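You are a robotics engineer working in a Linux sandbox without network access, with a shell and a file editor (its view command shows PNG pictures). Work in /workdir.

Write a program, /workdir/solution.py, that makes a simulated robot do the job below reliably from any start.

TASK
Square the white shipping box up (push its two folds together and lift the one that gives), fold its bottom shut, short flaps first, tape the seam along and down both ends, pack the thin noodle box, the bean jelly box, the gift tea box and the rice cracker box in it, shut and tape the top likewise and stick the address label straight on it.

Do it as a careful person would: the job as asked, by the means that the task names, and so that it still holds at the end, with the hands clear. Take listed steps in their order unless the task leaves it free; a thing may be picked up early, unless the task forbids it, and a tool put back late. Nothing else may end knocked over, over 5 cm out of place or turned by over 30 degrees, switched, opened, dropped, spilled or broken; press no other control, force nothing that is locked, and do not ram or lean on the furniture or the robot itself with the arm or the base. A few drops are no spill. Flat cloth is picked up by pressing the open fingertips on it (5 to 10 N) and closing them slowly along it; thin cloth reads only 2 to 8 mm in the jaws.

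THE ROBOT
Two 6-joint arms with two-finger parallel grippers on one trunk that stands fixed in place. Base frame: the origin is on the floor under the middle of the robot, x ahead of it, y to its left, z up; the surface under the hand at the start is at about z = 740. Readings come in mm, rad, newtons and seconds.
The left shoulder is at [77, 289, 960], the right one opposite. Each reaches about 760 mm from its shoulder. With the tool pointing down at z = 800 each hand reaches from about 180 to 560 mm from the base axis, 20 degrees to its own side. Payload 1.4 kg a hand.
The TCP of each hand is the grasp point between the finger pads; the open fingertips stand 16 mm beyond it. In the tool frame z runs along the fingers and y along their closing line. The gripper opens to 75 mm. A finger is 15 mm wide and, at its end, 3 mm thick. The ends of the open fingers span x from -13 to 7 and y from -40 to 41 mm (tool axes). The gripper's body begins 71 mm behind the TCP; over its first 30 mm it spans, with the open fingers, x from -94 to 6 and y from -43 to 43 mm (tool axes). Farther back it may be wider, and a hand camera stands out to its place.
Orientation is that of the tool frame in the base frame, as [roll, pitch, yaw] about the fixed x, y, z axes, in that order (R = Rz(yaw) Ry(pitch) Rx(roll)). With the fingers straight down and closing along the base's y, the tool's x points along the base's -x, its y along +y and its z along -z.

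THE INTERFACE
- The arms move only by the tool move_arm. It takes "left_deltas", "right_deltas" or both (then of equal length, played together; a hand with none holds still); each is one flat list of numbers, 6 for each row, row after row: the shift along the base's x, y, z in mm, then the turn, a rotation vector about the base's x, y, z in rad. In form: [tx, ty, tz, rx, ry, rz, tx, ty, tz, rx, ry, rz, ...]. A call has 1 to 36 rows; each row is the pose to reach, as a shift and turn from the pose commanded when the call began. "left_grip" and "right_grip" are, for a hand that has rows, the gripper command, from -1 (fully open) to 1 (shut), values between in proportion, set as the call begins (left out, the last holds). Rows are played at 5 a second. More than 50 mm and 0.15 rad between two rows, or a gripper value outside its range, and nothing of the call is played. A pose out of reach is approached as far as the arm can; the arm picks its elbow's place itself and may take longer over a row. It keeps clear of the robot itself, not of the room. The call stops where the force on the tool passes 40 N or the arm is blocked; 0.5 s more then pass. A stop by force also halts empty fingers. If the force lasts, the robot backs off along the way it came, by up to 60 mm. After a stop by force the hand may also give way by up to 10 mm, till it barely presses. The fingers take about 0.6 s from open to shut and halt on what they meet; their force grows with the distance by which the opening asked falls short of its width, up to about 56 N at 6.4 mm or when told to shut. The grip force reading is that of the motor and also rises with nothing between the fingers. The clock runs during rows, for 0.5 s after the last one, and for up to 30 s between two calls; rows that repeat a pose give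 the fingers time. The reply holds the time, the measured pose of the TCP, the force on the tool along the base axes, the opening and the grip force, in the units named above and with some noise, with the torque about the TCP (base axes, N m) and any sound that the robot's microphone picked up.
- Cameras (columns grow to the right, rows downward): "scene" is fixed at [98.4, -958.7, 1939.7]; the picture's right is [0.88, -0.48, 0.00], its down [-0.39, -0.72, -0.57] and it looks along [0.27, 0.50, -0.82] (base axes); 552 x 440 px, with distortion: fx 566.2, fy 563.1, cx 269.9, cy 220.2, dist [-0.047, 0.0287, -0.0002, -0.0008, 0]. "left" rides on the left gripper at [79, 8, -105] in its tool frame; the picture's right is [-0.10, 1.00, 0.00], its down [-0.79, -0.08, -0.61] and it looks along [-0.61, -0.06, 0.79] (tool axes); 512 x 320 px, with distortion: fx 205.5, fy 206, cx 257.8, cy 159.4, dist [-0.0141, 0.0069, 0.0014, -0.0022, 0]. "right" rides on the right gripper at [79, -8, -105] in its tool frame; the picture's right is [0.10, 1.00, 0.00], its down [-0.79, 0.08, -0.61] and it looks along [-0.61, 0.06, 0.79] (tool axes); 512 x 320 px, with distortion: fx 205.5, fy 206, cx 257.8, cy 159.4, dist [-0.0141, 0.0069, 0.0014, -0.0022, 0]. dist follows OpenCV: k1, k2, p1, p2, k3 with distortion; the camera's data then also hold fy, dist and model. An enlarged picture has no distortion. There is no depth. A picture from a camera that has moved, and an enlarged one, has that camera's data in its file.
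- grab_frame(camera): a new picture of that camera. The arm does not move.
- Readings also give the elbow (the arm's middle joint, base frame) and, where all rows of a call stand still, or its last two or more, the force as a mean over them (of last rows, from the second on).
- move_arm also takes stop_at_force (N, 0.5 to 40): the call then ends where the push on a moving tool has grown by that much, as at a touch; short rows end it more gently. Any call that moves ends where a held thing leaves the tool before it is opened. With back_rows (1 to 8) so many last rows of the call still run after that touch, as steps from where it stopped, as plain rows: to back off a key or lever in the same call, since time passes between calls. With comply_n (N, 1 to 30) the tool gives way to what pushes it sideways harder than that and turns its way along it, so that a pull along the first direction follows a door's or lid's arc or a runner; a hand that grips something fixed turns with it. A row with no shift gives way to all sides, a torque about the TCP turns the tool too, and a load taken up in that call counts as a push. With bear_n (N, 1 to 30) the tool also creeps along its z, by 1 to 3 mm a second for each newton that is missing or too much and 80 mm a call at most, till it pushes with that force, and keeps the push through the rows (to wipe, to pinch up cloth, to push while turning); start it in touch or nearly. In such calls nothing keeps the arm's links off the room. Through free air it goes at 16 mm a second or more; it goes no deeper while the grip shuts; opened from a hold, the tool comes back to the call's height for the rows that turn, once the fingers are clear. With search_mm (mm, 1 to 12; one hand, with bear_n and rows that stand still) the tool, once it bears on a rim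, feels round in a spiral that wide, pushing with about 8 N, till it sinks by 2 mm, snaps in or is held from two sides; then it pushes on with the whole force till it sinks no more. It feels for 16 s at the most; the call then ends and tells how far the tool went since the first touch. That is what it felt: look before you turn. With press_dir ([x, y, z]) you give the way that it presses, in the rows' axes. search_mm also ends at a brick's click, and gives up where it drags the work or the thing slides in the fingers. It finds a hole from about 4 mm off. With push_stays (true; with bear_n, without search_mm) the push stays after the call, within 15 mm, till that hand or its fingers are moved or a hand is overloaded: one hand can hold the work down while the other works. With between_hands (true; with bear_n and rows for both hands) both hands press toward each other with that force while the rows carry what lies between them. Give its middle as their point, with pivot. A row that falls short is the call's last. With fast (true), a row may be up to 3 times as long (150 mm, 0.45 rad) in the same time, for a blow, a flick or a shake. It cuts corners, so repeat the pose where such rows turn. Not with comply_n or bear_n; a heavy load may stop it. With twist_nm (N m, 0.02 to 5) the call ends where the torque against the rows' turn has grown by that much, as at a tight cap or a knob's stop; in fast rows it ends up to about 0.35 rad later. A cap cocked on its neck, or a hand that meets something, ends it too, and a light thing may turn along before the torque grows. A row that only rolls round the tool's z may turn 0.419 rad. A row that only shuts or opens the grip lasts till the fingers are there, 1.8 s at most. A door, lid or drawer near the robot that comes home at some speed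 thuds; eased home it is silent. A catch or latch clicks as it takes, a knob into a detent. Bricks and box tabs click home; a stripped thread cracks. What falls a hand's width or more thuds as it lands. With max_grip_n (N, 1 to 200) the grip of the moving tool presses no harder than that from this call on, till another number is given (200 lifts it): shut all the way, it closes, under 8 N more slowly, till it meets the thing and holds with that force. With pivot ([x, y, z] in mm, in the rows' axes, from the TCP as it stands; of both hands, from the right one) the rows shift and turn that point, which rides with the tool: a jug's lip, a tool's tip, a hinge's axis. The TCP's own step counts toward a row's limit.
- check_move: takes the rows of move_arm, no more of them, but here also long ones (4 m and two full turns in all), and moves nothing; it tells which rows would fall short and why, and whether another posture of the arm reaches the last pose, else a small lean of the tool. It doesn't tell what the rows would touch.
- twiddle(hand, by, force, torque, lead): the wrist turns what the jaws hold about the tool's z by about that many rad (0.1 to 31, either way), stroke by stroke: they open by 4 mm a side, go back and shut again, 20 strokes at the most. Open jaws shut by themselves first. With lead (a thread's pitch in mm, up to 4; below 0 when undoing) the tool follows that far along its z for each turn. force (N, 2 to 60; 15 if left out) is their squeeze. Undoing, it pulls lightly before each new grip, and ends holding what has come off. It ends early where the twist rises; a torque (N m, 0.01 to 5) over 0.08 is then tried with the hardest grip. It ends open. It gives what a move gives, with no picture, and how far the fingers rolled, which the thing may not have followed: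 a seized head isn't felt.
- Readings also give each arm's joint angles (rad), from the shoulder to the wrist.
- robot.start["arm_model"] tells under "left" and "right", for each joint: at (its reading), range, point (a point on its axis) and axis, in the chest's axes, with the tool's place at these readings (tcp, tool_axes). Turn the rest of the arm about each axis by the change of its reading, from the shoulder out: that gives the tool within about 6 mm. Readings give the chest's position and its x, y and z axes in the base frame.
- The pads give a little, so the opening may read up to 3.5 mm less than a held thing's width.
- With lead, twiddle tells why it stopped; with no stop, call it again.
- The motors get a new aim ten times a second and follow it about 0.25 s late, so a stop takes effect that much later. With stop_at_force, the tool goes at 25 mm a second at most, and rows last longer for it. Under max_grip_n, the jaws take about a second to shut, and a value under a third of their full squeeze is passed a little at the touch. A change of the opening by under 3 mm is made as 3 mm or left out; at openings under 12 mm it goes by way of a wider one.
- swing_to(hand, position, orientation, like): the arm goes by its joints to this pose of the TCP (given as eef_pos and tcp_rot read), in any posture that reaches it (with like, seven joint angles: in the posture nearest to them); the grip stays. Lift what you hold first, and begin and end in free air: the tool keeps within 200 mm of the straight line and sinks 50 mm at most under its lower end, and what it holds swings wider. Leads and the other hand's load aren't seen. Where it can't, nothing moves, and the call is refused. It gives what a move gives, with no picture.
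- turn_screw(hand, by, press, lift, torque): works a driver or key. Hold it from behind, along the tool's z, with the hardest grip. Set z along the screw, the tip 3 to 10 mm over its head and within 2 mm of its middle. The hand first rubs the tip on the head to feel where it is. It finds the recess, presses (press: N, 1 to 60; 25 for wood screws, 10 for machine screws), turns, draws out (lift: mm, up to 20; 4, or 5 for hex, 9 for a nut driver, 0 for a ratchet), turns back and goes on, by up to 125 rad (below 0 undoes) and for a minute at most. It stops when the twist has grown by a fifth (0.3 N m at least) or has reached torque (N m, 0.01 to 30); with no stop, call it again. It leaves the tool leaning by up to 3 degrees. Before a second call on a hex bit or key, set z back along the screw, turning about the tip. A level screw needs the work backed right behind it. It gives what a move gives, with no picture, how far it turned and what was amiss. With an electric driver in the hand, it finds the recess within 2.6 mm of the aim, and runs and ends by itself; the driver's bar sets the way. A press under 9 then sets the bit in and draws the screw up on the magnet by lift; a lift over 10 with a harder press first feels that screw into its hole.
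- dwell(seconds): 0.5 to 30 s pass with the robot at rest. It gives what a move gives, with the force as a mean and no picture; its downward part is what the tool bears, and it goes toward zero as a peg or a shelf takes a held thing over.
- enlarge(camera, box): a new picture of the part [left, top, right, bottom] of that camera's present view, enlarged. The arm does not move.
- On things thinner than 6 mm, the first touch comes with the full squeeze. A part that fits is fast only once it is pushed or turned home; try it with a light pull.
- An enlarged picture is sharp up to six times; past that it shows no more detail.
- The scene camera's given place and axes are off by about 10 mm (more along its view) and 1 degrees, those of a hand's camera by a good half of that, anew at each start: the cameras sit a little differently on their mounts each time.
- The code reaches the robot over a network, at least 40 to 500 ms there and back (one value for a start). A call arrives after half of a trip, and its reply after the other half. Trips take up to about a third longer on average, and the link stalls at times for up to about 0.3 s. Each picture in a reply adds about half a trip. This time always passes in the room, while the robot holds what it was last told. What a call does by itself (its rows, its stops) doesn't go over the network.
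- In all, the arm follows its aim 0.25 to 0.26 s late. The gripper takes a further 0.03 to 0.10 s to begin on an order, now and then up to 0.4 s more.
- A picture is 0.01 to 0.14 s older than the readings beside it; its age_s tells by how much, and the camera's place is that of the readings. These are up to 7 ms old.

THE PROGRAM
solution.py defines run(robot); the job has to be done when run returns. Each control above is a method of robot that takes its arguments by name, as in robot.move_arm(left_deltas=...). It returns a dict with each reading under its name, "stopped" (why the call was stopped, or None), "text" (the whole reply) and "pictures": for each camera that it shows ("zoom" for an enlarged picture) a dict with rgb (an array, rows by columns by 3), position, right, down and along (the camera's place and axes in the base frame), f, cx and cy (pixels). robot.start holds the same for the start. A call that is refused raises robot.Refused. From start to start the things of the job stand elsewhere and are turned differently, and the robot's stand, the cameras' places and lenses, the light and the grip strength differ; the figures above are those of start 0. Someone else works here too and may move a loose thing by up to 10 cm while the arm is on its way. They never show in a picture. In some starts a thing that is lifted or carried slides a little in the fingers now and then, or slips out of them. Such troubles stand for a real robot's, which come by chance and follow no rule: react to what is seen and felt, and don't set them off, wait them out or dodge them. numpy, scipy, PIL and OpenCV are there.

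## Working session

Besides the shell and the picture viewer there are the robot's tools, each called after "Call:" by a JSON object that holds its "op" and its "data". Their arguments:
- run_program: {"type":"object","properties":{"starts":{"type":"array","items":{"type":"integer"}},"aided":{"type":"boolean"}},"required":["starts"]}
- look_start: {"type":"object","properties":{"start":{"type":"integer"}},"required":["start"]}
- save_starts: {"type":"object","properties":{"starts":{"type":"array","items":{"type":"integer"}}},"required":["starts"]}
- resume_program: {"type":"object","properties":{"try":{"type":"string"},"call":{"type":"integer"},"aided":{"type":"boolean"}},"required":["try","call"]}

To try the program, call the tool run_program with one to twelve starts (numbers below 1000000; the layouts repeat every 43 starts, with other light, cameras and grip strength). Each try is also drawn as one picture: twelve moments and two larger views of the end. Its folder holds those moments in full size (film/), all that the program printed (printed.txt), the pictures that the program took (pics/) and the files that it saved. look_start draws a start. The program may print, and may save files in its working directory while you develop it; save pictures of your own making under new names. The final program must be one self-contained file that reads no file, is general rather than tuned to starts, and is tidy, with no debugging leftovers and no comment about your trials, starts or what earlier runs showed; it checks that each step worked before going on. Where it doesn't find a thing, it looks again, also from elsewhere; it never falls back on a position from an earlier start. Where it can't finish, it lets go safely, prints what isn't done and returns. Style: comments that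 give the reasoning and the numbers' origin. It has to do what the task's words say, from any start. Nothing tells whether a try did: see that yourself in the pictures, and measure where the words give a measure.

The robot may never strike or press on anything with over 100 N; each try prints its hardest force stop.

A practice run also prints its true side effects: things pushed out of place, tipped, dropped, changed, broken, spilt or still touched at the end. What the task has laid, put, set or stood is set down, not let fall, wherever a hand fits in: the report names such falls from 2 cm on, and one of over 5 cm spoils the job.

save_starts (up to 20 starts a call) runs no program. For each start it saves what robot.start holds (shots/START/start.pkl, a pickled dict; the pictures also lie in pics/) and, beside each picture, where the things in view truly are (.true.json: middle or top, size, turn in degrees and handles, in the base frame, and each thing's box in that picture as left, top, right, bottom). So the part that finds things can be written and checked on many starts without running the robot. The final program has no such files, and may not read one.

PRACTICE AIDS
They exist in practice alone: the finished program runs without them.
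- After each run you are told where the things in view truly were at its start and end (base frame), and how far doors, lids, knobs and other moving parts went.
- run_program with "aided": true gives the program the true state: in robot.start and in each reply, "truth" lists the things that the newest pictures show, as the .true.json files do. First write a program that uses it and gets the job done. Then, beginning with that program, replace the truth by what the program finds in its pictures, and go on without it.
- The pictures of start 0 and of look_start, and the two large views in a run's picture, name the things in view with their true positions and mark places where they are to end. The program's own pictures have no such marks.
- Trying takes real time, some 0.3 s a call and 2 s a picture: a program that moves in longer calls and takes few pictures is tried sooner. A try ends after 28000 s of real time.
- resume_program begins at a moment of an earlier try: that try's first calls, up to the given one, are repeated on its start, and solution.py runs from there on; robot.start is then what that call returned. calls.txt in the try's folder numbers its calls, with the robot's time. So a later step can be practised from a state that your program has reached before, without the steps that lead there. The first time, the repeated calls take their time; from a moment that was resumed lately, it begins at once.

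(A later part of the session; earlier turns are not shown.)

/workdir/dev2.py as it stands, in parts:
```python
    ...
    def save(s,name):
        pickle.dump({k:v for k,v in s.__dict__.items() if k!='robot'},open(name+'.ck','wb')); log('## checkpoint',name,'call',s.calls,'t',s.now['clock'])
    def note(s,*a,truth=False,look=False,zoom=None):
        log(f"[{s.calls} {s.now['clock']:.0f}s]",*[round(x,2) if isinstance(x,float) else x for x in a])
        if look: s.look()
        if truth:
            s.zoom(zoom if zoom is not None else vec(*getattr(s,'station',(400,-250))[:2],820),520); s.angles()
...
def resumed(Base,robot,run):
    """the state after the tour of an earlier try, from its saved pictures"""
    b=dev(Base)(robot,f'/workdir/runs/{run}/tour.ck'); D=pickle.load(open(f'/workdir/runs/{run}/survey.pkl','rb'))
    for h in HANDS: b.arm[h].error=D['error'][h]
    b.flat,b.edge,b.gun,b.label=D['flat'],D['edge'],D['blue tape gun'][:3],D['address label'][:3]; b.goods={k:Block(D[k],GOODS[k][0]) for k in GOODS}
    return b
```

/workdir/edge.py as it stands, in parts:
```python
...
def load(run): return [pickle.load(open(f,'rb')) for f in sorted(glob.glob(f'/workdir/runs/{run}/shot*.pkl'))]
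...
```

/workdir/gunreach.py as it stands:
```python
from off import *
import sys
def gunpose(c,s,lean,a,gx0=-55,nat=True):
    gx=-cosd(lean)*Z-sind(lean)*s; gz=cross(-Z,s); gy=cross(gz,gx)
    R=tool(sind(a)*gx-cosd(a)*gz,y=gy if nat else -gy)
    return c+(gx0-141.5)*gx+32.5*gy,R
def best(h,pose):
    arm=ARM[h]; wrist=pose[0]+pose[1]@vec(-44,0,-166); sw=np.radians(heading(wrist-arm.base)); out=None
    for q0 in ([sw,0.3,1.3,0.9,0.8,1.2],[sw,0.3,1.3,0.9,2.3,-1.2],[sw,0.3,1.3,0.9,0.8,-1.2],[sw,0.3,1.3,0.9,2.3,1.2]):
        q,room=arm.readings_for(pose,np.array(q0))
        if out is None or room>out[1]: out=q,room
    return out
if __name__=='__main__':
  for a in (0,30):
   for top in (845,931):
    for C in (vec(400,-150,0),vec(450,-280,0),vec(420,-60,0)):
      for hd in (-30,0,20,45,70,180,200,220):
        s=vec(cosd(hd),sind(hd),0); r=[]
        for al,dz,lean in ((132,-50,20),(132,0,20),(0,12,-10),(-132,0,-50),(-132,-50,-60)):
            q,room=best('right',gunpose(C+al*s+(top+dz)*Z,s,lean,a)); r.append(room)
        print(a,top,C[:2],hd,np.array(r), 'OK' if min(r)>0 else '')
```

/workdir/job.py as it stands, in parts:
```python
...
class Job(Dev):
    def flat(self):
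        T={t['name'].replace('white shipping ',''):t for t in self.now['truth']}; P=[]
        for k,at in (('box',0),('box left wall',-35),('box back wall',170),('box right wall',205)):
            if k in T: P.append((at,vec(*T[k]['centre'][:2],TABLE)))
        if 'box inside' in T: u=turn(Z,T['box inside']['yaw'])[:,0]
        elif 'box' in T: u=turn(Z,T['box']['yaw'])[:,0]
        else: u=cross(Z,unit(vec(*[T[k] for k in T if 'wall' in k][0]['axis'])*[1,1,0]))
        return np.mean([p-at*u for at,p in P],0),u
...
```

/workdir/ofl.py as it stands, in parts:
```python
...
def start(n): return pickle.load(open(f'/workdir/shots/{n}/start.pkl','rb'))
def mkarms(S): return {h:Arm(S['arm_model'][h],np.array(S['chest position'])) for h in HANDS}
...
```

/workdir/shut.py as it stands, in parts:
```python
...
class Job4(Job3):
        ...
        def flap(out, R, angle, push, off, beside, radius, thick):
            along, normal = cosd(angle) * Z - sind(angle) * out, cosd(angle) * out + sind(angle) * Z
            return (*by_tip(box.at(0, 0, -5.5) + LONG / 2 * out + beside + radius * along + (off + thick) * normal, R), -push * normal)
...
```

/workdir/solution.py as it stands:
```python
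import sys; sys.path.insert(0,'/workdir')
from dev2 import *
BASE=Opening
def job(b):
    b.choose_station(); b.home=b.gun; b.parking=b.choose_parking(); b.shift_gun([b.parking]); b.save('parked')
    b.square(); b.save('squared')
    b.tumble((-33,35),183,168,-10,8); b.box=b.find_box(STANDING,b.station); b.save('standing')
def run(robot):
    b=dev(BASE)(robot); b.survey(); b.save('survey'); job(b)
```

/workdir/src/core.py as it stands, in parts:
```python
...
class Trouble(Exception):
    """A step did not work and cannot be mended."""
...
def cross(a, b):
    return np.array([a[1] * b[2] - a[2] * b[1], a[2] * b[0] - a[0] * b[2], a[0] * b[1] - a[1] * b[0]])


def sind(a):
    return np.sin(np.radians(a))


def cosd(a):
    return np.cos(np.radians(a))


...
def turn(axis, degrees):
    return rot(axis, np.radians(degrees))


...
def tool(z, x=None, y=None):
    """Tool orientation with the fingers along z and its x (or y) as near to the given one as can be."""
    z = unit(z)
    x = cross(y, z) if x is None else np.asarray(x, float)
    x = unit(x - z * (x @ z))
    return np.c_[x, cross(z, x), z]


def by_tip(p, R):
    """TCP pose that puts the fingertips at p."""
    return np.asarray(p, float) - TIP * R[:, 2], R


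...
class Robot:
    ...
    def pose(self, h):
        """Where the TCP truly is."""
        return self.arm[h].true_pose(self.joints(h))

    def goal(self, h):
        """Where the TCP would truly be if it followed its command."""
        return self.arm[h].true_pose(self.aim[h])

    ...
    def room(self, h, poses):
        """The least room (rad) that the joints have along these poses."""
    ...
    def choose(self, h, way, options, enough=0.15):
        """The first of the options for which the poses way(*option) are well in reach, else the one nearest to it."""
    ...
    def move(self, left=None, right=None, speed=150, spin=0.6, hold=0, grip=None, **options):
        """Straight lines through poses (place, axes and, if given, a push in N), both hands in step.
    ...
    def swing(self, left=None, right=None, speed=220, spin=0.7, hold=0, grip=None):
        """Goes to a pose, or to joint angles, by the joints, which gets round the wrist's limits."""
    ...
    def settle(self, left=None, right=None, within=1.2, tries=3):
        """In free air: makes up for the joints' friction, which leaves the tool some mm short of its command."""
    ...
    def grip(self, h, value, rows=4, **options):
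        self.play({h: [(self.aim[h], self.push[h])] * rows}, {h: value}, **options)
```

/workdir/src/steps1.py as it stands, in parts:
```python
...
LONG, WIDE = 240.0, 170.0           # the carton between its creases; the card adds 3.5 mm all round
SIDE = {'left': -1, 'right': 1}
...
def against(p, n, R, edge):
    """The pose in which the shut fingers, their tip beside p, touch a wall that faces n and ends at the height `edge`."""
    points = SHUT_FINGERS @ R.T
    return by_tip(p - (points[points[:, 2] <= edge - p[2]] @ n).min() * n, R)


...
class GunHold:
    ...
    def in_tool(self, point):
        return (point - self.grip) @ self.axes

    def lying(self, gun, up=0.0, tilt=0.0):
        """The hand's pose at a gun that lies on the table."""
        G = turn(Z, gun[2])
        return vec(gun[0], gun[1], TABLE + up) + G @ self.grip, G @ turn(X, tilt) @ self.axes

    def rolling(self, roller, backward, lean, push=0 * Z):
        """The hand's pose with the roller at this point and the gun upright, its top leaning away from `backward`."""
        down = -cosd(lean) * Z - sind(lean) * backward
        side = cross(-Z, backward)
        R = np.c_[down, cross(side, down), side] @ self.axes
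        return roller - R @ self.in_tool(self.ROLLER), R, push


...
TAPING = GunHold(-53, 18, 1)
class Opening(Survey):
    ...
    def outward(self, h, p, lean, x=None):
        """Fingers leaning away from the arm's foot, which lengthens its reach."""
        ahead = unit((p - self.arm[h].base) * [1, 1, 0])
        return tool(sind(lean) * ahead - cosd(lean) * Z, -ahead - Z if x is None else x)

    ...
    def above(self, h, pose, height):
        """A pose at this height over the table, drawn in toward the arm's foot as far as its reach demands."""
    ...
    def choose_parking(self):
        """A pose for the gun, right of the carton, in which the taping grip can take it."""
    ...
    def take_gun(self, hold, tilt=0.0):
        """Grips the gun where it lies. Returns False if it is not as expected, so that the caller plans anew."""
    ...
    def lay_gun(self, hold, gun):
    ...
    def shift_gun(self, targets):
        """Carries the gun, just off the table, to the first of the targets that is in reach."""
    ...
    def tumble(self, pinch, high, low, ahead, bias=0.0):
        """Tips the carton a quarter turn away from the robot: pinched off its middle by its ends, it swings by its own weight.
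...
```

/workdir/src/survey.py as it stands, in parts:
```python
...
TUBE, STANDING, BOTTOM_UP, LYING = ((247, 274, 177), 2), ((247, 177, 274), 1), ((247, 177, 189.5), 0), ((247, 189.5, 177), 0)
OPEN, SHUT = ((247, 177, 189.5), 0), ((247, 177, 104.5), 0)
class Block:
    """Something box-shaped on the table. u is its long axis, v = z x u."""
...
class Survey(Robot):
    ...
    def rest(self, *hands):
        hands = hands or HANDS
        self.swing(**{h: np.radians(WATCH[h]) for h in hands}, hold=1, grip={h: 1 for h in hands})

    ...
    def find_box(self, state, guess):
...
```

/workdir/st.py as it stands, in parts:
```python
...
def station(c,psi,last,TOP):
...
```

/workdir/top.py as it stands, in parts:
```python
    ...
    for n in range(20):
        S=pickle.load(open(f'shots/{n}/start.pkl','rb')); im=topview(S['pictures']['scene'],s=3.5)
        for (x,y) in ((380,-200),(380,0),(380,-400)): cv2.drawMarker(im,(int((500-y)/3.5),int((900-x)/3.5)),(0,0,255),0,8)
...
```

```bash
cd /workdir && cat pack.py label_try.py runs/062_start0/solution.py runs/057_start0/solution.py runs/055_start0/solution.py; sed -n 1,200p job.py | head -60
```

```text
from job2 import *
GOODS = {'thin noodle box': (140, 48, 28), 'bean jelly box': (130, 40, 30), 'gift tea box': (100, 52, 40), 'rice cracker box': (90, 54, 40)}

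def beads(a, b, radius, step=12):
    n = max(1, int(np.linalg.norm(np.subtract(b, a)) / step))
    return [(*p, radius) for p in np.linspace(a, b, n + 1)]

# The hand as balls (x, y, z, radius; tool axes): one finger with its pad at y = 0, and the rest up to the wrist.
FINGER = np.array([b for z, back, thick in ((14, -5, 3), (5, -13, 6), (-8, -22, 11), (-22, -33, 15), (-36, -50, 20), (-50, -93, 25), (-62, -93, 25))
                   for y in {1.5, thick - 1.5} for b in beads((back, y, z), (4, y, z), 1.5)])
PALM = np.array([b for y in (-33, -11, 11, 33) for b in beads((-88, y, -76), (-2, y, -76), 9)]
                + beads((-44, 0, -105), (-44, 0, -172), 29) + beads((-10, 0, -120), (75, 0, -120), 5) + [(84, 0, -120, 17)])

def hand_balls(pose, gap):
    finger = FINGER + [0, gap / 2, 0, 0]
    balls = np.vstack([finger, finger * [1, -1, 1, 1], PALM])
    return pose[0] + balls[:, :3] @ pose[1].T, balls[:, 3]

class Block:
    """Something box-shaped that stands on the table: the middle of its footprint, its long axis and its size."""
    def __init__(self, c, u, size):
        self.c, self.u, self.size = vec(c[0], c[1], TABLE), unit(vec(u[0], u[1], 0)), vec(*size)
        self.v = cross(Z, self.u)
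    def distance(self, points):
        d = np.abs((points - self.c) @ np.c_[self.u, self.v, Z]) - self.size * [0.5, 0.5, 1]
        return np.linalg.norm(np.maximum(d, 0), axis=-1) + np.minimum(d.max(-1), 0)
    def outline(self):
        s = np.linspace(-0.5, 0.5, 9)
        rim = np.array([(a, b) for a in s for b in s if max(abs(a), abs(b)) == 0.5]) * self.size[:2]
        return self.c + rim @ np.array([self.u, self.v])

def clearance(pose, gap, blocks):
    points, radii = hand_balls(pose, gap)
    return min([(b.distance(points) - radii).min() for b in blocks] + [99.0])

def holding(c, ahead, hold, up=0.0, tilt=0.0):
    """The pose of a hand that holds an item whose underside's middle is at c. hold: lean, height and offset of the tips."""
    lean, height, offset = hold
    roll = turn(ahead, tilt)
    return by_tip(c + up * Z + roll @ (height * Z) + offset * ahead, roll @ tool(sind(lean) * ahead - cosd(lean) * Z, -ahead))

class Job3(Job2):
    def arm_balls(self, h, pose, gap):
        """The hand, wrist and forearm at this pose as balls, and the room that the joints have there."""
        arm = self.arm[h]
        q, room = arm.posture(pose)
        p, R, points, axes = arm.chain(q + arm.error[:6] + arm.sag(q))
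        wrist = p + R @ vec(-44, 0, -166)
        out = axes[4] * np.sign(axes[4] @ (points[4] - wrist))
        links = np.array(beads(wrist + 25 * out, wrist + 52 * out, 32) + beads(wrist + 45 * out, points[3], 35) + beads(points[3], points[2], 38, 25))
        t, F = arm.foot(arm.error)
        centres, radii = hand_balls(pose, gap)
        return np.vstack([centres, links[:, :3] @ F.T + t]), np.r_[radii, links[:, 3]], room

    def spare(self, h, pose, gap, blocks):
        centres, radii, room = self.arm_balls(h, pose, gap)
        return min([(b.distance(centres) - radii).min() for b in blocks] + [(centres[:, 2] - radii - TABLE).min()]), room

    def find_goods(self):
        self.shot()
        return {k: Block(self.truth[k]['centre'], turn(Z, self.truth[k]['yaw'])[:, 0], s) for k, s in GOODS.items()}

    def grasp_for(self, h, item, others, leans):
        """The plainest way (ahead, hold, tilt) in which this hand can take the item, or None."""
        out = unit((item.c - self.arm[h].base) * [1, 1, 0])
        width, height = item.size[1:]
        options = []
        for ahead in (item.u, -item.u):
            for lean in leans:
                for tilt in (0, 7, 14):
                    for offset in (0, -12):
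                        away, side = np.sign(ahead @ out), np.sign(cross(ahead, -Z) @ out)
                        hold = (lean * away, max(height - 20, 9 + width / 2 * sind(tilt)), offset * away)
                        options.append((lean + 2.5 * tilt - 2 * offset - 10 * (ahead @ out), ahead, hold, tilt * side))
        for _, ahead, hold, tilt in sorted(options, key=lambda o: o[0]):
            pose = holding(item.c, ahead, hold, 0, tilt)
            wrist = pose[0] + pose[1] @ vec(-44, 0, -166) - self.arm[h].base
            if np.hypot(*wrist[:2]) < 540 and clearance(pose, width + 16, others) > 4:
                if self.room(h, [pose, holding(item.c, ahead, hold, 55, tilt)]) > 0.06:
                    return ahead, hold, tilt
        return None

    def relay_for(self, item, hold, others):
        """A free place where the left hand can set the item down and the right hand can take it."""
        spots = [(x, y, yaw) for x in range(260, 480, 20) for y in range(-100, 200, 20) for yaw in range(-100, 50, 15)]
        for x, y, yaw in sorted(spots, key=lambda s: np.hypot(s[0] - 380, s[1]) + abs(s[2])):
            spot = Block((x, y), turn(Z, yaw)[:, 0], item.size)
            rim = spot.outline()
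            if rim[:, 0].min() < self.edge + 10 or min(b.distance(rim).min() for b in others) < 22:
                continue
            for ahead in (spot.u, -spot.u):
                poses = [holding(spot.c, ahead, hold, up) for up in (0, 55)]
                if clearance(poses[0], item.size[1] + 16, others) > 6 and self.room('left', poses) > 0.06 and self.grasp_for('right', spot, others, (0,)):
                    return spot, ahead
        return None

    def take(self, h, item, ahead, hold, tilt):
        at = lambda up: holding(item.c, ahead, hold, up, tilt)
        width = item.size[1]
        self.swing(**{h: self.above(h, at(55))}, grip={h: 1 - (width + 18) / 37.5})
        self.move(**{h: at(55)}); self.settle(**{h: at(55)})
        self.move(**{h: at(0)}, speed=60); self.settle(**{h: at(0)}, within=2, tries=1)
        self.grip(h, 1, 8, max_grip_n=14); self.rep('gripped', h)
        self.move(**{h: at(55)}, speed=70); self.rep('lifted', h)

    def above(self, h, pose, height=985):
        """A pose at carrying height over this one, drawn in toward the arm's foot as far as its reach demands."""
        inward = unit((self.arm[h].base - pose[0]) * [1, 1, 0])
        for back in range(0, 200, 15):
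            high = (pose[0] * [1, 1, 0] + height * Z + back * inward, pose[1])
            if self.room(h, [high]) > 0.1:
                break
        return high

    def put(self, h, c, ahead, hold, width, tilt=0.0):
        at = lambda up: holding(c, ahead, hold, up + width / 2 * abs(sind(tilt)), tilt)
        self.move(**{h: at(25)}, speed=100); self.settle(**{h: at(25)})
        self.move(**{h: at(1)}, speed=40); self.rep('down', h)
        self.grip(h, 1 - (width + 9) / 37.5, 4)
        self.move(**{h: at(45)}, speed=70)

    def pack(self, box):
        goods = self.find_goods(); t = self.truth['label feeder']
        fixed = [Block(box.c, box.u, (247, 177, 190)), Block(t['centre'], turn(Z, t['yaw'])[:, 0], (120, 118, 75))]
        stacks = {1: 7.0, -1: 7.0}
        while goods:
            others = lambda name: fixed + [b for k, b in goods.items() if k != name]
            order = sorted(goods, key=lambda k: np.linalg.norm(goods[k].c[:2] - self.arm['right'].base[:2]))
            name, grasp = next(((k, g) for k in order for g in [self.grasp_for('right', goods[k], others(k), (0,))] if g), (None, None))
            if name is None:
                for name in order:
                    grasp = self.grasp_for('left', goods[name], others(name), (0, 12, 24, 36))
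                    relay = grasp and self.relay_for(goods[name], grasp[1], others(name))
                    if relay:
                        break
                else:
                    raise Trouble('no way to reach ' + ', '.join(goods))
                log('relay', name, grasp, relay[0].c, heading(relay[1]))
                self.take('left', goods[name], *grasp)
                self.move(left=self.above('left', self.goal('left'), TABLE + 130))
                self.swing(left=self.above('left', holding(relay[0].c, relay[1], grasp[1]), TABLE + 130))
                self.put('left', relay[0].c, relay[1], grasp[1], goods[name].size[1])
                self.move(left=self.above('left', self.goal('left'))); self.rest(left=True)
                goods[name] = relay[0]; self.shot(); log('   lies', self.truth[name]['centre'], self.truth[name]['yaw'])
                continue
            item = goods.pop(name); hold = grasp[1]; log('pack', name, grasp)
            self.take('right', item, *grasp)
            side = 1 if len(goods) % 2 else -1
            c = box.c + side * 35 * box.v + stacks[side] * Z; stacks[side] += item.size[2]
            ahead = max((box.u, -box.u), key=lambda a: a @ grasp[0])
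            tilt = 10 * side * np.sign(cross(ahead, -Z) @ box.v)
            over = holding(box.c + 205 * Z, ahead, hold)
            self.move(right=self.above('right', self.goal('right'), over[0][2])); self.swing(right=over); self.settle(right=over)
            self.move(right=holding(box.c + side * 20 * box.v + 120 * Z, ahead, hold, 0, tilt / 2), speed=100)
            self.put('right', c, ahead, hold, item.size[1], tilt)
            self.move(right=[holding(box.c + side * 20 * box.v + 120 * Z, ahead, hold, 0, tilt / 2), over], speed=120)
            self.rest(right=True); self.look(box.at(0), 450); self.angles(); log('   lies', [(k, self.truth[k]['centre'], self.truth[k]['yaw']) for k in GOODS])
import sys; sys.path.insert(0,'/workdir')
from shut import *
def pinch(tip,a,slant,pitch):
    d=turn(Z,slant)@a
    return by_tip(tip,turn(cross(Z,a),pitch)@tool(d,cross(Z,d)))
def run(robot):
    b=Job4(robot,'/workdir/runs/062_start0/over.ck'); a=turn(Z,-2)[:,0]; w=cross(Z,a); mid=vec(399,-250,740+104.5)+42*w
    def rep(tag):
        b.look(mid,260,tag); b.rep(tag); log('   ',[(t['centre'],t['yaw'],t.get('tilt'),t.get('foot_top_z')) for t in b.now['truth'] if 'address' in t['name']])
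    at=lambda along,up,pitch=25: pinch(mid+along*a+up*Z,a,-30,pitch)
    R=tool(-Z+0.2*a,-a)
    dab=lambda along,up,push=0,across=0: (*by_tip(mid+along*a+up*Z+across*w,R),-push*Z)
    b.move(left=at(-22,72)); b.settle(left=at(-22,72))
    b.move(left=[at(-22,58),at(-32,40)],speed=30); rep('touch')
    b.move(left=[at(-38,25),at(-41,12)],speed=30); rep('laid'); b.shot('left')
    b.swing(right=dab(45,70)[:2],grip={'right':-0.3})
    for along in (45,15): b.move(right=[dab(along,12),dab(along,0,6),dab(along,0,6),dab(along,12)],speed=60)
    b.move(right=[dab(5,12),dab(5,0,6)],speed=60); rep('pressed'); b.save('pressed')
    b.grip('left',0.75); rep('open'); b.shot('left')
    d=b.goal('left')[1][:,2]; p,RR=b.goal('left')
    b.move(left=(p-45*d+5*Z,RR),speed=25); rep('out'); b.shot('left')
    b.move(left=(p-80*d+60*Z,RR)); b.rest(left=True)
    b.move(right=[dab(5,12),dab(-20,12),dab(-20,0,6),dab(-20,12),dab(-47,14),dab(-47,0,6),dab(-47,0,6),dab(-47,60)],speed=60); b.rest(right=True); rep('done'); b.find_box(104.5); b.save('label')
def DRY():
    Job2.look=lambda s,*a:s.now.update(truth=[]); Job2.find_box=lambda s,t:Box((400,-250),X,t)
import sys; sys.path.insert(0,'/workdir')
from shut import *
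def pinch(tip,a,slant,pitch):
    d=turn(Z,slant)@a
    return by_tip(tip,turn(cross(Z,a),pitch)@tool(d,cross(Z,d)))
def run(robot):
    b=Job4(robot,'/workdir/runs/057_start0/taped.ck'); box=Box((387.5,-250),turn(Z,-84.1)[:,0],104.5)
    b.spin(box,vec(400,-250,740),84); b.rest(True,True); box=b.find_box(104.5); b.save('along')
    L=vec(597,-10,815); a=turn(Z,23)[:,0]
    def rep(tag,p):
        b.look(p,260,tag); b.rep(tag,'left'); log('   ',[(t['centre'],t['yaw'],t.get('tilt'),t.get('foot_top_z')) for t in b.now['truth'] if 'label' in t['name']])
    at=lambda d,up=0: pinch(L-d*a+(up+(d-42)*0.2)*Z,a,-30,15)
    b.swing(left=at(95,60),grip={'left':0.2}); b.move(left=at(75)); b.settle(left=at(75)); b.move(left=at(42),speed=40); b.settle(left=at(42)); rep('open',L); b.shot('left')
    b.grip('left',1,8,max_grip_n=20); rep('shut',L); b.save('grip')
    b.move(left=at(52,12),speed=20); rep('peel',L)
    b.move(left=at(100,60),speed=30); rep('off',L-60*a+50*Z); b.shot('left')
    a=box.u*np.sign(box.u[0]); tip=box.at(0,0,70)-42*a+42*cross(Z,a)
    b.swing(left=pinch(tip,a,-30,25)); rep('over',tip+40*a); b.shot('left'); b.save('over')
def DRY():
    Job2.look=lambda s,*a:s.now.update(truth=[]); Job2.find_box=lambda s,t:Box((400,-250),X,t)
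import sys; sys.path.insert(0,'/workdir')
from shut import *
def run(robot):
    b=Job4(robot,'/workdir/runs/056_start0/packed.ck'); box=Box((400,-247),turn(Z,-89.5)[:,0],104.5); home=vec(400,-250,740)
    b.shut(box); box=b.find_box(104.5); b.look(box.at(0),450); b.save('shut')
    b.fetch_gun(); b.stroke(box,-95); b.lay_gun(yaw=12); b.rest(right=True); b.look(box.at(0),450); b.save('strip1')
    for yaw in (90,90):
        b.spin(b.find_box(104.5),home,yaw)
    b.rest(True,True); box=b.find_box(104.5); b.save('turned')
    b.fetch_gun(); b.swing(left=b.press(box,0,60)[:2],grip={'left':0}); b.move(left=[b.press(box,0),b.press(box,20)],speed=80)
    b.stroke(box,0); b.lay_gun(yaw=12); b.rest(True,True); b.look(box.at(0),450); b.find_box(104.5); b.save('taped')
    L=vec(597,-10,815); b.look(L,220); b.look(vec(700,-330,850),330)
    for h,d in (('right',turn(Z,23)[:,0]),('left',turn(Z,-60)[:,0])):
        R=tool(d-0.8*Z,-Z); b.swing(**{h:(L-100*d+90*Z,R)}); b.move(**{h:(L-95*d+45*Z,R)}); b.shot(h); b.move(**{h:(L-100*d+120*Z,R)}); b.rest(**{h:True})
def DRY():
    L=[Box((400,-247),turn(Z,a)[:,0],104.5) for a in (-90,-90,-5,-90,-90)]; Job2.find_box=lambda s,t:L.pop(0); Job2.angles=lambda *a:None
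import sys; sys.path.insert(0,'/workdir')
from job2 import *
def run(robot):
    b=Job2(robot,'/workdir/runs/054_start0/taped.ck'); b.rest(True,True); box=b.find_box(189.5); b.look(box.at(0,0,-50),400)
    u,v=box.u,box.v
    p=box.c-60*v+117*Z
    b.tumble(p,u,193,148,70); b.save('lying')
    # the pinch stands 72.5 from the taped bottom
    q=(p+70*v)*[1,1,0]+(72.5-92)*v+(TABLE+40)*Z
    b.tumble(q,u,106,92,-30); b.rest(True,True); box=b.find_box(104.5); b.look(box.at(0),450); b.save('upright')
def DRY():
    L=[Box((393,-250),turn(Z,a)[:,0],189.5) for a in (-90,-90)]; Job2.find_box=lambda s,t:L.pop(0)
from dv import *
LONG, WIDE, HIGH, FLAP, CARD = 240.0, 170.0, 101.0, 86.0, 3.5

def leaning(u, along, out):
    """Fingers down, their flat faces square to u, leaning toward u by `along` and away from the robot by `out` degrees."""
    v = cross(Z, u)
    return turn(v, -along) @ turn(u, out) @ tool(-Z, -v)

def poking(toward, lean, swing):
    """Fingers leaning `lean` degrees, their tips' edge level, pointing `toward` but turned `swing` degrees away from the robot."""
    away = cross(Z, toward) * np.sign(cross(Z, toward)[0])
    ahead = cosd(swing) * toward + sind(swing) * away
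    return tool(sind(lean) * ahead - cosd(lean) * Z, sind(swing) * toward - cosd(swing) * away)

class Job(Dev):
    def flat(self):
        T={t['name'].replace('white shipping ',''):t for t in self.now['truth']}; P=[]
        for k,at in (('box',0),('box left wall',-35),('box back wall',170),('box right wall',205)):
            if k in T: P.append((at,vec(*T[k]['centre'][:2],TABLE)))
        if 'box inside' in T: u=turn(Z,T['box inside']['yaw'])[:,0]
        elif 'box' in T: u=turn(Z,T['box']['yaw'])[:,0]
        else: u=cross(Z,unit(vec(*[T[k] for k in T if 'wall' in k][0]['axis'])*[1,1,0]))
        return np.mean([p-at*u for at,p in P],0),u
    def shear(self):
        T={t['name'].replace('white shipping ',''):t for t in self.now['truth']}
        for k in ('box left wall','box right wall'):
            if k in T: return T[k]['now']
        return round(180-T['box back wall']['now'],1) if 'box back wall' in T else -1
    def walls(self):
        """centre, u, shear from the truth"""
        self.shot(); T=self.truth; fresh={t['name'].replace('white shipping ','') for t in self.now['truth']}
        if not {'box left wall','box right wall'}<=fresh: log('   stale walls',fresh)
        a,c=vec(*T['box left wall']['centre']),vec(*T['box right wall']['centre']); self.angles()
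        log('   walls',(a+c)/2,round(heading(c-a),1),T['box left wall']['now'],T['box left wall']['axis'])
        return (a+c)/2, unit((c-a)*[1,1,0]), T['box left wall']['now']

    def slide(self, to, yaw):
        for _ in range(3):
            O, u = self.flat()
            if np.linalg.norm(O - to) < 8 and abs(heading(u) - yaw) < 3:
                break
            at = lambda O, u, up, push: (*by_tip(O + 85 * u + (13 + up) * Z, leaning(u, 0, 0) @ turn(Z, 90)), push)
            u2 = turn(Z, yaw)[:, 0]
            drag = 2.5 * unit(to - O)
            self.swing(right=at(O, u, 70, 0)[:2], grip={'right': -1})
            self.move(right=[at(O, u, 10, 0 * Z), at(O, u, -2, -4 * Z)], speed=60); self.rep('pressed','right')
            self.move(right=[at(O, u, -2, drag - 4 * Z), at(to, u2, -2, drag - 4 * Z)], speed=60); self.rep('dragged','right'); self.shot(); log('slid', self.flat()[0] - O, to - O, heading(self.flat()[1]) - yaw)
            self.move(right=[at(to, u2, 0, 0 * Z), at(to, u2, 60, 0 * Z)], speed=60)
            self.shot(); log('slid', self.flat()[0] - to, heading(self.flat()[1]) - yaw)

    def square(self):
        O, u = self.flat()
        v = cross(Z, u)

        def stop(lean, swing, shift=0.0, up=0.0, push=0.0):
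            R = poking(u, lean, swing)
            return (*by_tip(O + (shift - LONG / 2 - 3) * u + up * Z, R), push * u - ((2 + push / 5) * Z if up <= 0 else 0))

        def fold(angle, lean, swing, shift=0.0, off=0.0, push=0.0, up=0.0):
            steep = np.interp(angle, [2, 70, 90, 110], [1, 35, 60, 75])
```

```bash
cd /workdir && grep -n -B1 -A1 "~" runs/057_start0/log.txt | head -40; cat layouts.py; ls shots | tr '\n' ' '; ls runs/064_start0 | head -20; cat ofl.py mont.py r.sh
```

```text
12-gun [458.0, -658.0, 769.0] 12.0
13:   ~ heard: rip, snap, rip, rip call 429
14:   ~ heard: rip, rip, rip call 430
15:   ~ heard: rip, rip, rip call 433
16-lean 15
--
19-lean 38
20:   ~ heard: snap call 438
21-## checkpoint strip1 call 446
--
31-gun [460.0, -657.0, 769.0] 12.0
32:   ~ heard: rip, snap, rip, rip call 470
33:   ~ heard: rip, rip, rip call 471
34:   ~ heard: rip call 474
35-lean 15
--
37-lean 32
38:   ~ heard: rip call 478
39-lean 38
40:   ~ heard: snap call 479
41-   ang  leftW=90 rightT=90 rightW=90 ('box', [474.0, -241.0, 792.0], -84.0, 90)
import json,glob,numpy as np
from core_v1 import *
def things(n):
    T={}
    for f in glob.glob(f'/workdir/shots/{n}/pics/*.true.json'):
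        for t in json.load(open(f))['things']: T[t['name'].replace('white shipping ','')]=t
    return T
def frame(T):
    if 'box' in T: return vec(*T['box']['centre'][:2],740),T['box']['yaw']
    t=T['box front bottom flap']; a=-vec(*t['axis']); yaw=heading(a); v=cross(Z,unit(a)); return vec(*t['pivot'][:2],740)+50.5*v,yaw
def corners(c,size,yaw):
    R=turn(Z,yaw); return np.array([vec(*c[:2],740)+R@vec(a*size[0]/2,b*size[1]/2,0) for a,b in [(s,t) for s in (-1,1) for t in np.linspace(-1,1,9)]+[(t,s) for s in (-1,1) for t in np.linspace(-1,1,9)]])
if __name__=='__main__':
  for n in range(20):
    T=things(n)
    try: O,yaw=frame(T)
    except KeyError: print(n,'none',list(T)[:3]); continue
    R=turn(Z,yaw); s=f'{n:2d} O={O[:2].round()} yaw={yaw:.0f} A_r={np.linalg.norm((O-120*R[:,0])[:2]-[60,300]):.0f} '
    if 'address label' in T:
        l=T['address label']; T['feeder']=dict(centre=vec(*l['centre'])+turn(Z,l['yaw'])@vec(0,26,0),size=(120,118,75),yaw=l['yaw'])
    for k in ('feeder','thin noodle box','bean jelly box','gift tea box','rice cracker box'):
        if k not in T: s+=f' {k[:6]}=?'; continue
        P=(corners(T[k]['centre'],T[k]['size'],T[k]['yaw'])-O)@R; m=abs(P[:,1])<145
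        if m.any() and -120-P[m,0].max()<150: i=np.argmax(np.where(m,P[:,0],-1e9)); s+=f" {k[:6]}: gap {-120-P[i,0]:.0f} v={P[i,1]:.0f};"
    print(s)
0 1 10 11 12 13 14 15 16 17 18 19 2 3 4 5 6 7 8 9 calls.txt
film
film.png
log.txt
pics
printed.txt
shot000.pkl
shot001.pkl
shot002.pkl
shot003.pkl
shot004.pkl
shot005.pkl
shot006.pkl
shot007.pkl
shot008.pkl
shot009.pkl
shot010.pkl
shot011.pkl
shot012.pkl
shot013.pkl
"""offline helpers for src modules"""
import sys,pickle,glob; sys.path.insert(0,'/workdir/src')
from vision import *
np.set_printoptions(precision=1,suppress=True,linewidth=220)
def start(n): return pickle.load(open(f'/workdir/shots/{n}/start.pkl','rb'))
def mkarms(S): return {h:Arm(S['arm_model'][h],np.array(S['chest position'])) for h in HANDS}
def mkview(pic,h,st,arms): return View(pic,h,arms,{k:np.array(st[k+'_joint angles'])[Arm.JOINTS] for k in HANDS},{k:st[k+'_finger_gap'] for k in HANDS})
def shots(run): return [pickle.load(open(f,'rb')) for f in sorted(glob.glob(f'/workdir/runs/{run}/shot*.pkl'))]
def draw(view,items=(),k=1,tag=''):
    im=np.uint8(np.clip(view.rgb,0,255))[...,::-1].copy(); im[~view.clear]=im[~view.clear]*0.6+[0,0,50]
    im=cv2.resize(im,None,fx=k,fy=k,interpolation=cv2.INTER_CUBIC)
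    for shape,pose in items:
        px,n,seen=view.outline(shape,*shape.at(pose))
        for p in px[seen]: cv2.circle(im,tuple(np.int32(((p+.5)*k-.5)*4)),4,(0,0,255),-1,cv2.LINE_AA,2)
    im=im[::-1,::-1].copy(); cv2.putText(im,tag,(3,14),0,0.5,(0,255,255),1); return im
def sheet(ims,cols=3,name='a'):
    ims=list(ims)
    while len(ims)%cols: ims.append(ims[0]*0)
    cv2.imwrite(f'/workdir/v/{name}.png',np.vstack([np.hstack(ims[i:i+cols]) for i in range(0,len(ims),cols)]))
import sys,glob,pickle,cv2,numpy as np
run=sorted(glob.glob('/workdir/runs/*'))[-1] if len(sys.argv)<2 or sys.argv[1]=='-' else glob.glob('/workdir/runs/'+sys.argv[1]+'*')[0]
f=sorted(glob.glob(run+'/shot*.pkl'))
idx=list(range(len(f))) if len(sys.argv)<3 or sys.argv[2]=='-' else list(eval('['+sys.argv[2]+']'))
cols=int(sys.argv[3]) if len(sys.argv)>3 else 3
W=int(sys.argv[4]) if len(sys.argv)>4 else 500; Hh=int(W*0.78)
ims=[]
for i in idx:
    if i>=len(f): continue
    p=pickle.load(open(f[i],'rb')); im=np.ascontiguousarray(p['rgb'][...,::-1])
    k=min(W/im.shape[1],Hh/im.shape[0]); im=cv2.resize(im,None,fx=k,fy=k,interpolation=cv2.INTER_AREA if k<1 else cv2.INTER_CUBIC)
    c=np.zeros((Hh,W,3),np.uint8); c[:im.shape[0],:im.shape[1]]=im[:Hh,:W]
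    cv2.putText(c,f"{i} {p['cam'][0]} {p['tag']}",(3,14),0,0.5,(0,255,255),1); ims.append(c)
while len(ims)%cols: ims.append(ims[0]*0)
cv2.imwrite('/workdir/v/a.png',np.vstack([np.hstack(ims[i:i+cols]) for i in range(0,len(ims),cols)])); print(run,len(f))
#!/bin/bash
# last run's log and montage
cd /workdir; d=$(ls -d runs/* | tail -1); cat $d/log.txt | cut -c1-${W:-220}; rm -f v/a.png; python3 mont.py - "${1:--}" ${2:-4} ${3:-400} 2>/dev/null
```

View /workdir/start0/pics/000_scene.png

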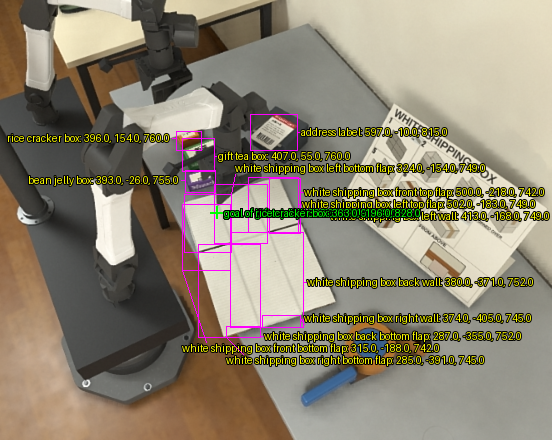

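```bash
cd /workdir && cat > /tmp/p.py <<'E'
import sys; sys.path.insert(0,'/workdir')
from ofl import *
S=start(0); c=S['pictures']['scene']
for z in (860,890,920):
  print(z,[ (lambda d:(c['position']+d*(z-c['position'][2])/d[2])[:2].round())(np.array(c['along'])+(u-c['cx'])/c['f']*np.array(c['right'])+(v-c['cy'])/c['f']*np.array(c['down'])) for u,v in ((65,372),(190,335),(100,120),(120,295))])
print(mkarms(S)['right'].point[:2])
import importlib.util,json
def things(n):
    T={}
    for f in glob.glob(f'/workdir/shots/{n}/pics/*.true.json'):
        for t in json.load(open(f))['things']: T[t['name'].replace('white shipping ','')]=t
    return T
for n in range(20):
    T=things(n); g=lambda k:(*np.int32(T[k]['centre'][:2]).tolist(),int(T[k]['yaw'])) if k in T else None
    print(n,*[g(k) for k in ('box','blue tape gun','address label','thin noodle box','bean jelly box','gift tea box','rice cracker box')])
E
python3 /tmp/p.py; cat top.py
```

```text
860 [array([ -69., -425.]), array([ 178., -471.]), array([215., 201.]), array([  84., -316.])]
890 [array([ -64., -440.]), array([ 176., -484.]), array([212., 169.]), array([  84., -334.])]
920 [array([ -59., -455.]), array([ 173., -498.]), array([209., 137.]), array([  85., -352.])]
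[[  60.1 -300.2  918.9]
 [  79.4 -294.9  959.8]]
0 (407, -203, -99) None (597, -10, -67) (559, 148, -15) (393, -26, -8) (407, 55, -1) (396, 154, -90)
1 (440, -65, -90) None (575, 150, -90) (561, 299, 87) (492, 275, 95) (454, 138, -148) (305, 336, -66)
2 (353, -236, -79) None (554, 1, -76) (529, 124, 3) (408, 23, -171) (516, 228, 176) (364, 233, -177)
3 None None (529, 90, -110) (514, 259, -147) (308, 61, 8) (341, 178, 3) (289, 296, -120)
4 (461, -236, -78) None (675, -54, -74) (654, 105, 172) (566, 243, -169) (514, -11, -47) (389, -20, 130)
5 None None (641, 10, -116) (676, 191, -104) (446, 11, -48) (560, 198, -123) (419, 204, 93)
6 (429, -125, -85) None (593, 104, -96) (547, 296, -35) (497, 115, -96) (378, 176, -133) (403, 304, -33)
7 (457, -307, -68) None (617, -22, -90) (522, 159, -94) (450, -38, 62) (414, 150, -7) (359, 34, -89)
8 (447, -252, -108) None (562, 60, -107) (452, 276, 167) (426, -40, -8) (378, 38, -7) (370, 136, -20)
9 None None (575, 29, -121) (551, 170, -151) (376, -35, -1) (414, 69, -98) (425, 187, 93)
10 (349, -160, -60) None (513, 51, -97) (376, 233, 94) (349, 37, -176) (253, 143, -60) (259, 290, -1)
11 (307, -112, -90) None (513, 44, -78) (395, 262, -92) (299, 49, -3) (325, 127, -168) (238, 310, 134)
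12 (405, -116, -90) None (497, 94, -77) (509, 268, -21) (321, 53, 8) (362, 197, 124) (297, 309, -16)
13 (394, -205, -109) None (527, 42, -77) (533, 170, -4) (396, 6, -1) (306, 94, -30) (291, 202, -14)
14 None None (678, -18, -63) (431, 194, -46) (429, -35, 17) (476, 62, 159) (596, 232, -65)
15 (366, -122, -72) None (632, 54, -66) (613, 292, -110) (473, 97, 0) (441, 201, -29) (332, 335, -109)
16 (476, -47, -89) None (651, 160, -109) (470, 366, -1) (503, 143, -2) (548, 232, 93) (623, 327, -177)
17 (440, -165, -90) None (575, 50, -90) (478, 221, 88) (385, 20, 2) (370, 98, -2) (363, 246, -54)
18 (419, -82, -101) None (561, 116, -90) (472, 221, -5) (417, 124, -26) (291, 204, -107) (422, 320, -172)
19 (493, -170, -84) None (607, 39, -87) (644, 245, 74) (520, 67, 77) (355, 114, 8) (431, 331, 100)
import pickle,cv2,numpy as np,sys
def topview(pic,z=740,x=(100,900),y=(-900,500),s=3.3):
    xs=np.arange(x[1],x[0],-s); ys=np.arange(y[1],y[0],-s)
    Yy,Xx=np.meshgrid(ys,xs); P=np.dstack([Xx,Yy,Xx*0+z])-np.array(pic['position'])
    d=P@np.array(pic['along']); a=P@np.array(pic['right'])/d; b=P@np.array(pic['down'])/d
    k=pic.get('dist')
    if k is not None: r=a*a+b*b; f=1+k[0]*r+k[1]*r*r; a,b=a*f,b*f
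    return cv2.remap(np.ascontiguousarray(pic['rgb'][...,::-1]),(pic['cx']+pic['f']*a).astype('f'),(pic['cy']+pic.get('fy',pic['f'])*b).astype('f'),cv2.INTER_LINEAR)
if __name__=='__main__':
    ims=[]
    for n in range(20):
        S=pickle.load(open(f'shots/{n}/start.pkl','rb')); im=topview(S['pictures']['scene'],s=3.5)
        for (x,y) in ((380,-200),(380,0),(380,-400)): cv2.drawMarker(im,(int((500-y)/3.5),int((900-x)/3.5)),(0,0,255),0,8)
        cv2.putText(im,str(n),(3,16),0,0.6,(0,255,255),2); ims.append(im)
    cv2.imwrite('v/a.png',np.vstack([np.hstack(ims[i:i+4]) for i in range(0,20,4)]))
```

```bash
cd /workdir && cat > src/steps2.py <<'E'
from steps1 import *


class Flaps:
    """Poses of the hands at the flaps of the upright carton; the top of `box` is where the flaps lie when shut."""

    def __init__(self, box):
        self.box, self.u, self.v = box, box.u, box.v
        self.low_left = tool(-Z + 1.54 * box.u + 0.14 * box.v, -Z)      # leaning 57 degrees, for the left arm's reach

    def on_short(self, out, R, angle, push, off, beside, radius, thick):
        along, normal = cosd(angle) * Z - sind(angle) * out, cosd(angle) * out + sind(angle) * Z
        return (*by_tip(self.box.at(0, 0, -5.5) + LONG / 2 * out + beside + radius * along + (off + thick) * normal, R), -push * normal)

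    def left_short(self, angle, push=0.0, off=0.0):
        """The tips slide toward the crease as they fold: friction then holds the light carton down."""
        return self.on_short(-self.u, self.low_left, angle, push, off, -20 * self.v,
                             np.interp(angle, [45, 90], [72, 46]), np.interp(angle, [0, 70, 90], [12, 8, 5]))

    def upright(self, lean):
        return turn(self.u, lean) @ tool(-Z, -self.v)

    def right_short(self, angle, push=0.0, off=0.0, radius=None):
        """The outer finger of the open right hand folds the flap."""
        return self.on_short(self.u, self.upright(np.interp(angle, [0, 90], [20, 10])), angle, push, off, -37.5 * self.u - 10 * self.v,
                             radius or np.interp(angle, [0, 45, 90], [70, 68, 55]), 2)

    def bridge(self, up, push=0.0):
        """The open right hand in the middle, one finger on each short flap."""
        return (*by_tip(self.box.at(0, -10, up - 3.5), self.upright(10 + max(0, up) / 8)), -push * Z)

    def slanted(self, lean, out):
        return turn(self.u, out) @ tool(-sind(lean) * self.u - cosd(lean) * Z, Z)

    def left_wall(self, off):
        return by_tip(self.box.at(-125 - off, 0, -30), self.low_left)

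    def right_wall(self, off, up=0.0):
        return by_tip(self.box.at(126 + off, -20, up - 21), self.slanted(36, 22))

    def long_held(self, side, angle, back=0.0, down=0.0):
        """The left hand holding a long flap (side -1: the near one) by its left end."""
        fold = turn(side * self.u, angle)
        R = fold @ tool(sind(82) * self.u - cosd(82) * Z, -Z)
        return self.box.at(0, side * 87, -2) + fold @ (66 * Z - 103 * self.u) - back * R[:, 2], R, -down * Z

    def on_near(self, up, push, across):
        return (*by_tip(self.box.at(50, across, 2.5 + up), self.slanted(25, 25)), -push * Z)

    def on_both(self, up, push=0.0, across=0.0, along=-65.0):
        """The left hand, half open, one finger on either side of the seam."""
        return (*by_tip(self.box.at(along, across, 4.5 + up), tool(sind(55) * self.u - cosd(55) * Z, -Z)), -push * Z)


class Closing(Opening):
    # ------------------------------------------------------------ folding

    def fold_short_flaps(self, at):
        """A flap needs about 4 N, more than the carton's friction bears, so the other hand backs the far wall."""
        fold = [(15, 0), (27, 2), (45, 3), (65, 3.5), (80, 3.5), (96, 3.5)]
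        self.swing(left=at.left_short(0, 0, 70)[:2], right=at.right_wall(70, 110), grip={'left': 1, 'right': 1})
        self.move(left=at.left_short(0, 0, 30), right=at.right_wall(40))
        self.move(right=at.right_wall(-1), speed=50)
        self.move(left=[at.left_short(*w) for w in fold], speed=50)     # once bent, it stays half down and needs less
        self.move(left=[at.left_short(70), at.left_short(45, 0, 10), at.left_short(10, 0, 35)], speed=80)
        self.move(left=at.left_wall(35), right=[at.right_wall(35), at.right_wall(80, 40)])
        self.move(left=at.left_wall(-1), speed=50)
        self.swing(right=at.right_short(0, 0, 110, 105)[:2], grip={'right': -1})
        self.move(right=[at.right_short(0, 0, 30, 105), at.right_short(5, 0, 25)])
        self.move(right=[at.right_short(*w) for w in fold], speed=50)
        self.move(left=[at.left_wall(30), at.left_short(10, 0, 35), at.left_short(45, 0, 8)])
        self.move(left=[at.left_short(*w) for w in ((65, 3.5), (80, 4), (100, 4))], speed=50)
        self.move(right=[at.bridge(3, 2), at.bridge(-12, 5)], speed=40)
        self.move(left=[at.left_short(70, 0, 5), at.left_short(40, 0, 60)], speed=80)
        self.note('bridge', self.tip('right') - at.box.at(0), truth=True)  #dev

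    def bend_long_flap(self, at, side):
        """Gripped and turned about its crease, the flap does not push the carton away."""
        self.move(left=at.long_held(side, 0, 70), grip={'left': -0.2})
        self.move(left=at.long_held(side, 0), speed=60)
        self.grip('left', 1, max_grip_n=200)
        self.note('long flap', side, self.gap('left'), self.pose('left')[0] - self.goal('left')[0])  #dev
        self.move(left=[at.long_held(side, a, 0, 3) for a in (10, 25, 40)], spin=0.4)
        if side < 0:                                                    # the near flap now traps the short ones
            self.move(right=[at.bridge(0), at.bridge(120)], speed=100)
            self.rest('right')
        self.move(left=[at.long_held(side, a, 0, 3) for a in (55, 66, 75)], spin=0.4)
        self.move(left=[at.long_held(side, a, 0, 1) for a in (60, 42)])
        self.grip('left', 0)
        self.move(left=at.long_held(side, 42, 70))

    def press_flaps(self, at):
        """Presses the half-bent long flaps flat. The left hand stays on them."""
        self.move(left=at.on_both(110, 0, 15, -70), grip={'left': -1})
        self.swing(right=at.on_near(100, 0, -70)[:2], grip={'right': 1})
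        self.move(right=[at.on_near(*w) for w in ((75, 0, -62), (55, 2, -52), (25, 5, -42), (0, 11, -38))], speed=50)
        self.move(left=[at.on_both(*w, -70) for w in ((70, 0, 18), (50, 3, 15), (25, 6, 6), (0, 10, 0))], speed=50)
        self.move(left=at.on_both(0, 18, 0, -70), right=at.on_near(0, 0, -38))
        self.move(right=at.on_near(90, 0, -60))
        self.move(left=at.on_both(0, 10, 0, -70), grip={'left': 0})
        self.move(left=at.on_both(0, 20))
        self.rest('right')

    def shut(self, standing, shut):
        """Folds the four upper flaps of the carton, which takes it from one state to the other."""
        at = Flaps(Block(self.find_box(standing).pose, shut[0]))
        self.fold_short_flaps(at)
        for side in (-1, 1):
            self.bend_long_flap(at, side)
        self.note('tent', truth=True)  #dev
        self.press_flaps(at)
        self.note('pressed', self.tip('left') - at.box.at(0))  #dev
        self.find_box(shut, held=True)

    # ------------------------------------------------------------ taping

    def fetch_gun(self):
        for _ in range(4):
            if self.room('right', [TAPING.lying(self.gun)]) < 0:
                self.shift_gun([self.choose_parking([self.box])])
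            if self.take_gun(TAPING):
                self.arm['right'].works_at = TAPING.in_tool(TAPING.ROLLER)
                self.move(right=self.above('right', TAPING.lying(self.gun), 175), speed=80)
                return
        raise Trouble('the tape gun cannot be picked up')

    def park_gun(self):
        self.swing(right=self.above('right', TAPING.lying(self.parking), 175))
        self.lay_gun(TAPING, self.parking)
        self.rest('right')

    def stroke(self, end):
        """Lays tape from 52 mm down the right end over the top, as far as `end`, and cuts it."""
        box, at = self.box, Flaps(self.box)
        u = box.u
        gun = lambda along, up, lean, push=0 * Z: TAPING.rolling(box.at(along, 0, up), u, lean, push)
        self.swing(right=gun(190, -30, 25)[:2])
        self.note('gun up', truth=True, look='right')  #dev
        self.move(right=gun(150, -52, 25), speed=60)
        self.settle(right=gun(150, -52, 25)[:2])
        self.move(right=gun(134, -52, 25), speed=30)
        # 6.5 N make the tape stick, 9 N would tip the carton; the roller goes wide round the corner so as not to catch it.
        self.move(right=[gun(134, -52, 25, -6.5 * u), gun(134, -5, 25, -6.5 * u), gun(134, 8, 25, -4 * u), gun(132, 22, 25, -1 * u)], speed=25)
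        self.move(right=[gun(118, 22, 15), gun(108, 17, 10), gun(105, 14, 5, -5 * Z), gun(20, 12, 0, -7 * Z)], speed=35)
        self.move(left=[at.on_both(0), at.on_both(50), at.on_both(60, along=-220)])
        self.rest('left')
        self.move(right=gun(end, 12, 0, -7 * Z), speed=40)
        self.move(right=[gun(end, 12, lean, -6 * Z) for lean in (15, 25, 32, 38)], spin=0.25, hold=2)     # tipping it cuts the tape
        self.move(right=[gun(end, 12, 35), gun(end, 60, 20), gun(220, 60, 15)], speed=120)

    def spin(self, state, yaw):
        """Turns the shut carton clockwise by about a quarter, to this yaw: the hands push opposite walls, each near its leading corner."""
        box = self.box
        n = max((box.u, box.v, -box.u, -box.v), key=lambda d: d @ turn(Z, 170)[:, 0])
        half, lever = (LONG / 2 + 2, 55) if abs(n @ box.u) > 0.9 else (WIDE / 2 + 4, 85)
        by = -((box.yaw - yaw) % 180)
        shift = Block(self.station, box.size).c - box.c

        def at(h, lean, s, off=0.0, up=0.0):
            out = turn(Z, s * by) @ n * -SIDE[h]
            p = box.at(0, 0, -22) + s * shift + half * out + lever * cross(out, Z)
            p, R = against(p, out, self.outward(h, p, lean, None if h == 'left' else -out), box.at(0)[2])
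            return p + off * out + up * Z, R

        way = lambda h, lean: ([at(h, lean, 0, 18, 50), at(h, lean, 0, 18)] + [at(h, lean, s) for s in np.linspace(0, 1, 7)]
                               + [at(h, lean, 1, 18), at(h, lean, 1, 18, 50)])
        ways = {h: way(h, *self.choose(h, lambda lean: way(h, lean), [(lean,) for lean in leans]))
                for h, leans in (('left', (40, 50, 60, 70)), ('right', (0, 10, 20, 30, 40)))}
        self.swing(**{h: w[0] for h, w in ways.items()}, grip={'left': 1, 'right': 1})
        self.move(**{h: w[1:] for h, w in ways.items()}, speed=70)
        self.rest()
        self.find_box(state, (*self.station[:2], yaw))

    def tape(self, state):
        """The gun reaches only the right end, so the seam gets two overlapping strips, with a half turn between them."""
        self.fetch_gun()
        self.stroke(-95)
        self.park_gun()
        self.find_box(state)
        self.note('strip', truth=True)  #dev
        self.save(f'strip{state[0][2]:.0f}')  #dev
        for yaw in (0, -90):
            self.spin(state, yaw)
        self.save(f'spun{state[0][2]:.0f}')  #dev
        self.fetch_gun()
        at = Flaps(self.box)
        self.swing(left=at.on_both(60)[:2], grip={'left': 0})
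        self.move(left=[at.on_both(0), at.on_both(0, 20)], speed=80)
        self.stroke(0)
        self.park_gun()
        self.find_box(state)

    # ------------------------------------------------------------ turning over

    def stand_up(self):
        """From the tube to standing on its top flaps, the bottom flaps up."""
        self.tumble((-33, 35), 183, 168, -50, bias=8)
        self.find_box(STANDING, self.station)

    def turn_over(self):
        self.tumble((-60, 117), 193, 148, 15)
        self.find_box(LYING, self.station)
        self.tumble((3, 40), 106, 92, -48)
        self.find_box(OPEN, self.station)
E
cat gr2.py; python3 - <<'E'
import json,glob
T=json.load(open(glob.glob('/workdir/shots/5/pics/*scene*.true.json')[0]))['things']
print([t for t in T if 'noodle' in t['name'] or 'label' in t['name']])
E
```

```text
from gunreach import *
for a in (0,15,30):
   for top in (845,931):
    for C in (vec(380,-150,0),vec(470,-150,0),vec(450,-300,0),vec(350,-240,0),vec(440,-60,0)):
      for hd in (-110,-90,-70,-50):
        s=vec(cosd(hd),sind(hd),0); r=[]
        for al,dz,lean in ((132,-50,30),(132,0,30),(0,12,-10),(-132,0,-50),(-132,-50,-60)):
            q,room=ARM['right'].posture(gunpose(C+al*s+(top+dz)*Z,s,lean,a,nat=False)); r.append(room)
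        if min(r)>-0.1: print(a,top,C[:2],hd,np.array(r), 'OK' if min(r)>0 else '')
[{'name': 'thin noodle box', 'centre': [676.0, 191.0, 754.0], 'size': [140.0, 48.0, 28.0], 'yaw': -104.0, 'tilt': 0, 'foot_top_z': [740.0, 768.0]}, {'name': 'address label', 'centre': [641.0, 10.0, 815.0], 'size': [76.0, 114.0, 0.0], 'yaw': -116.0, 'tilt': 0, 'foot_top_z': [814.0, 816.0], 'box': [289, 108, 333, 131]}]
```

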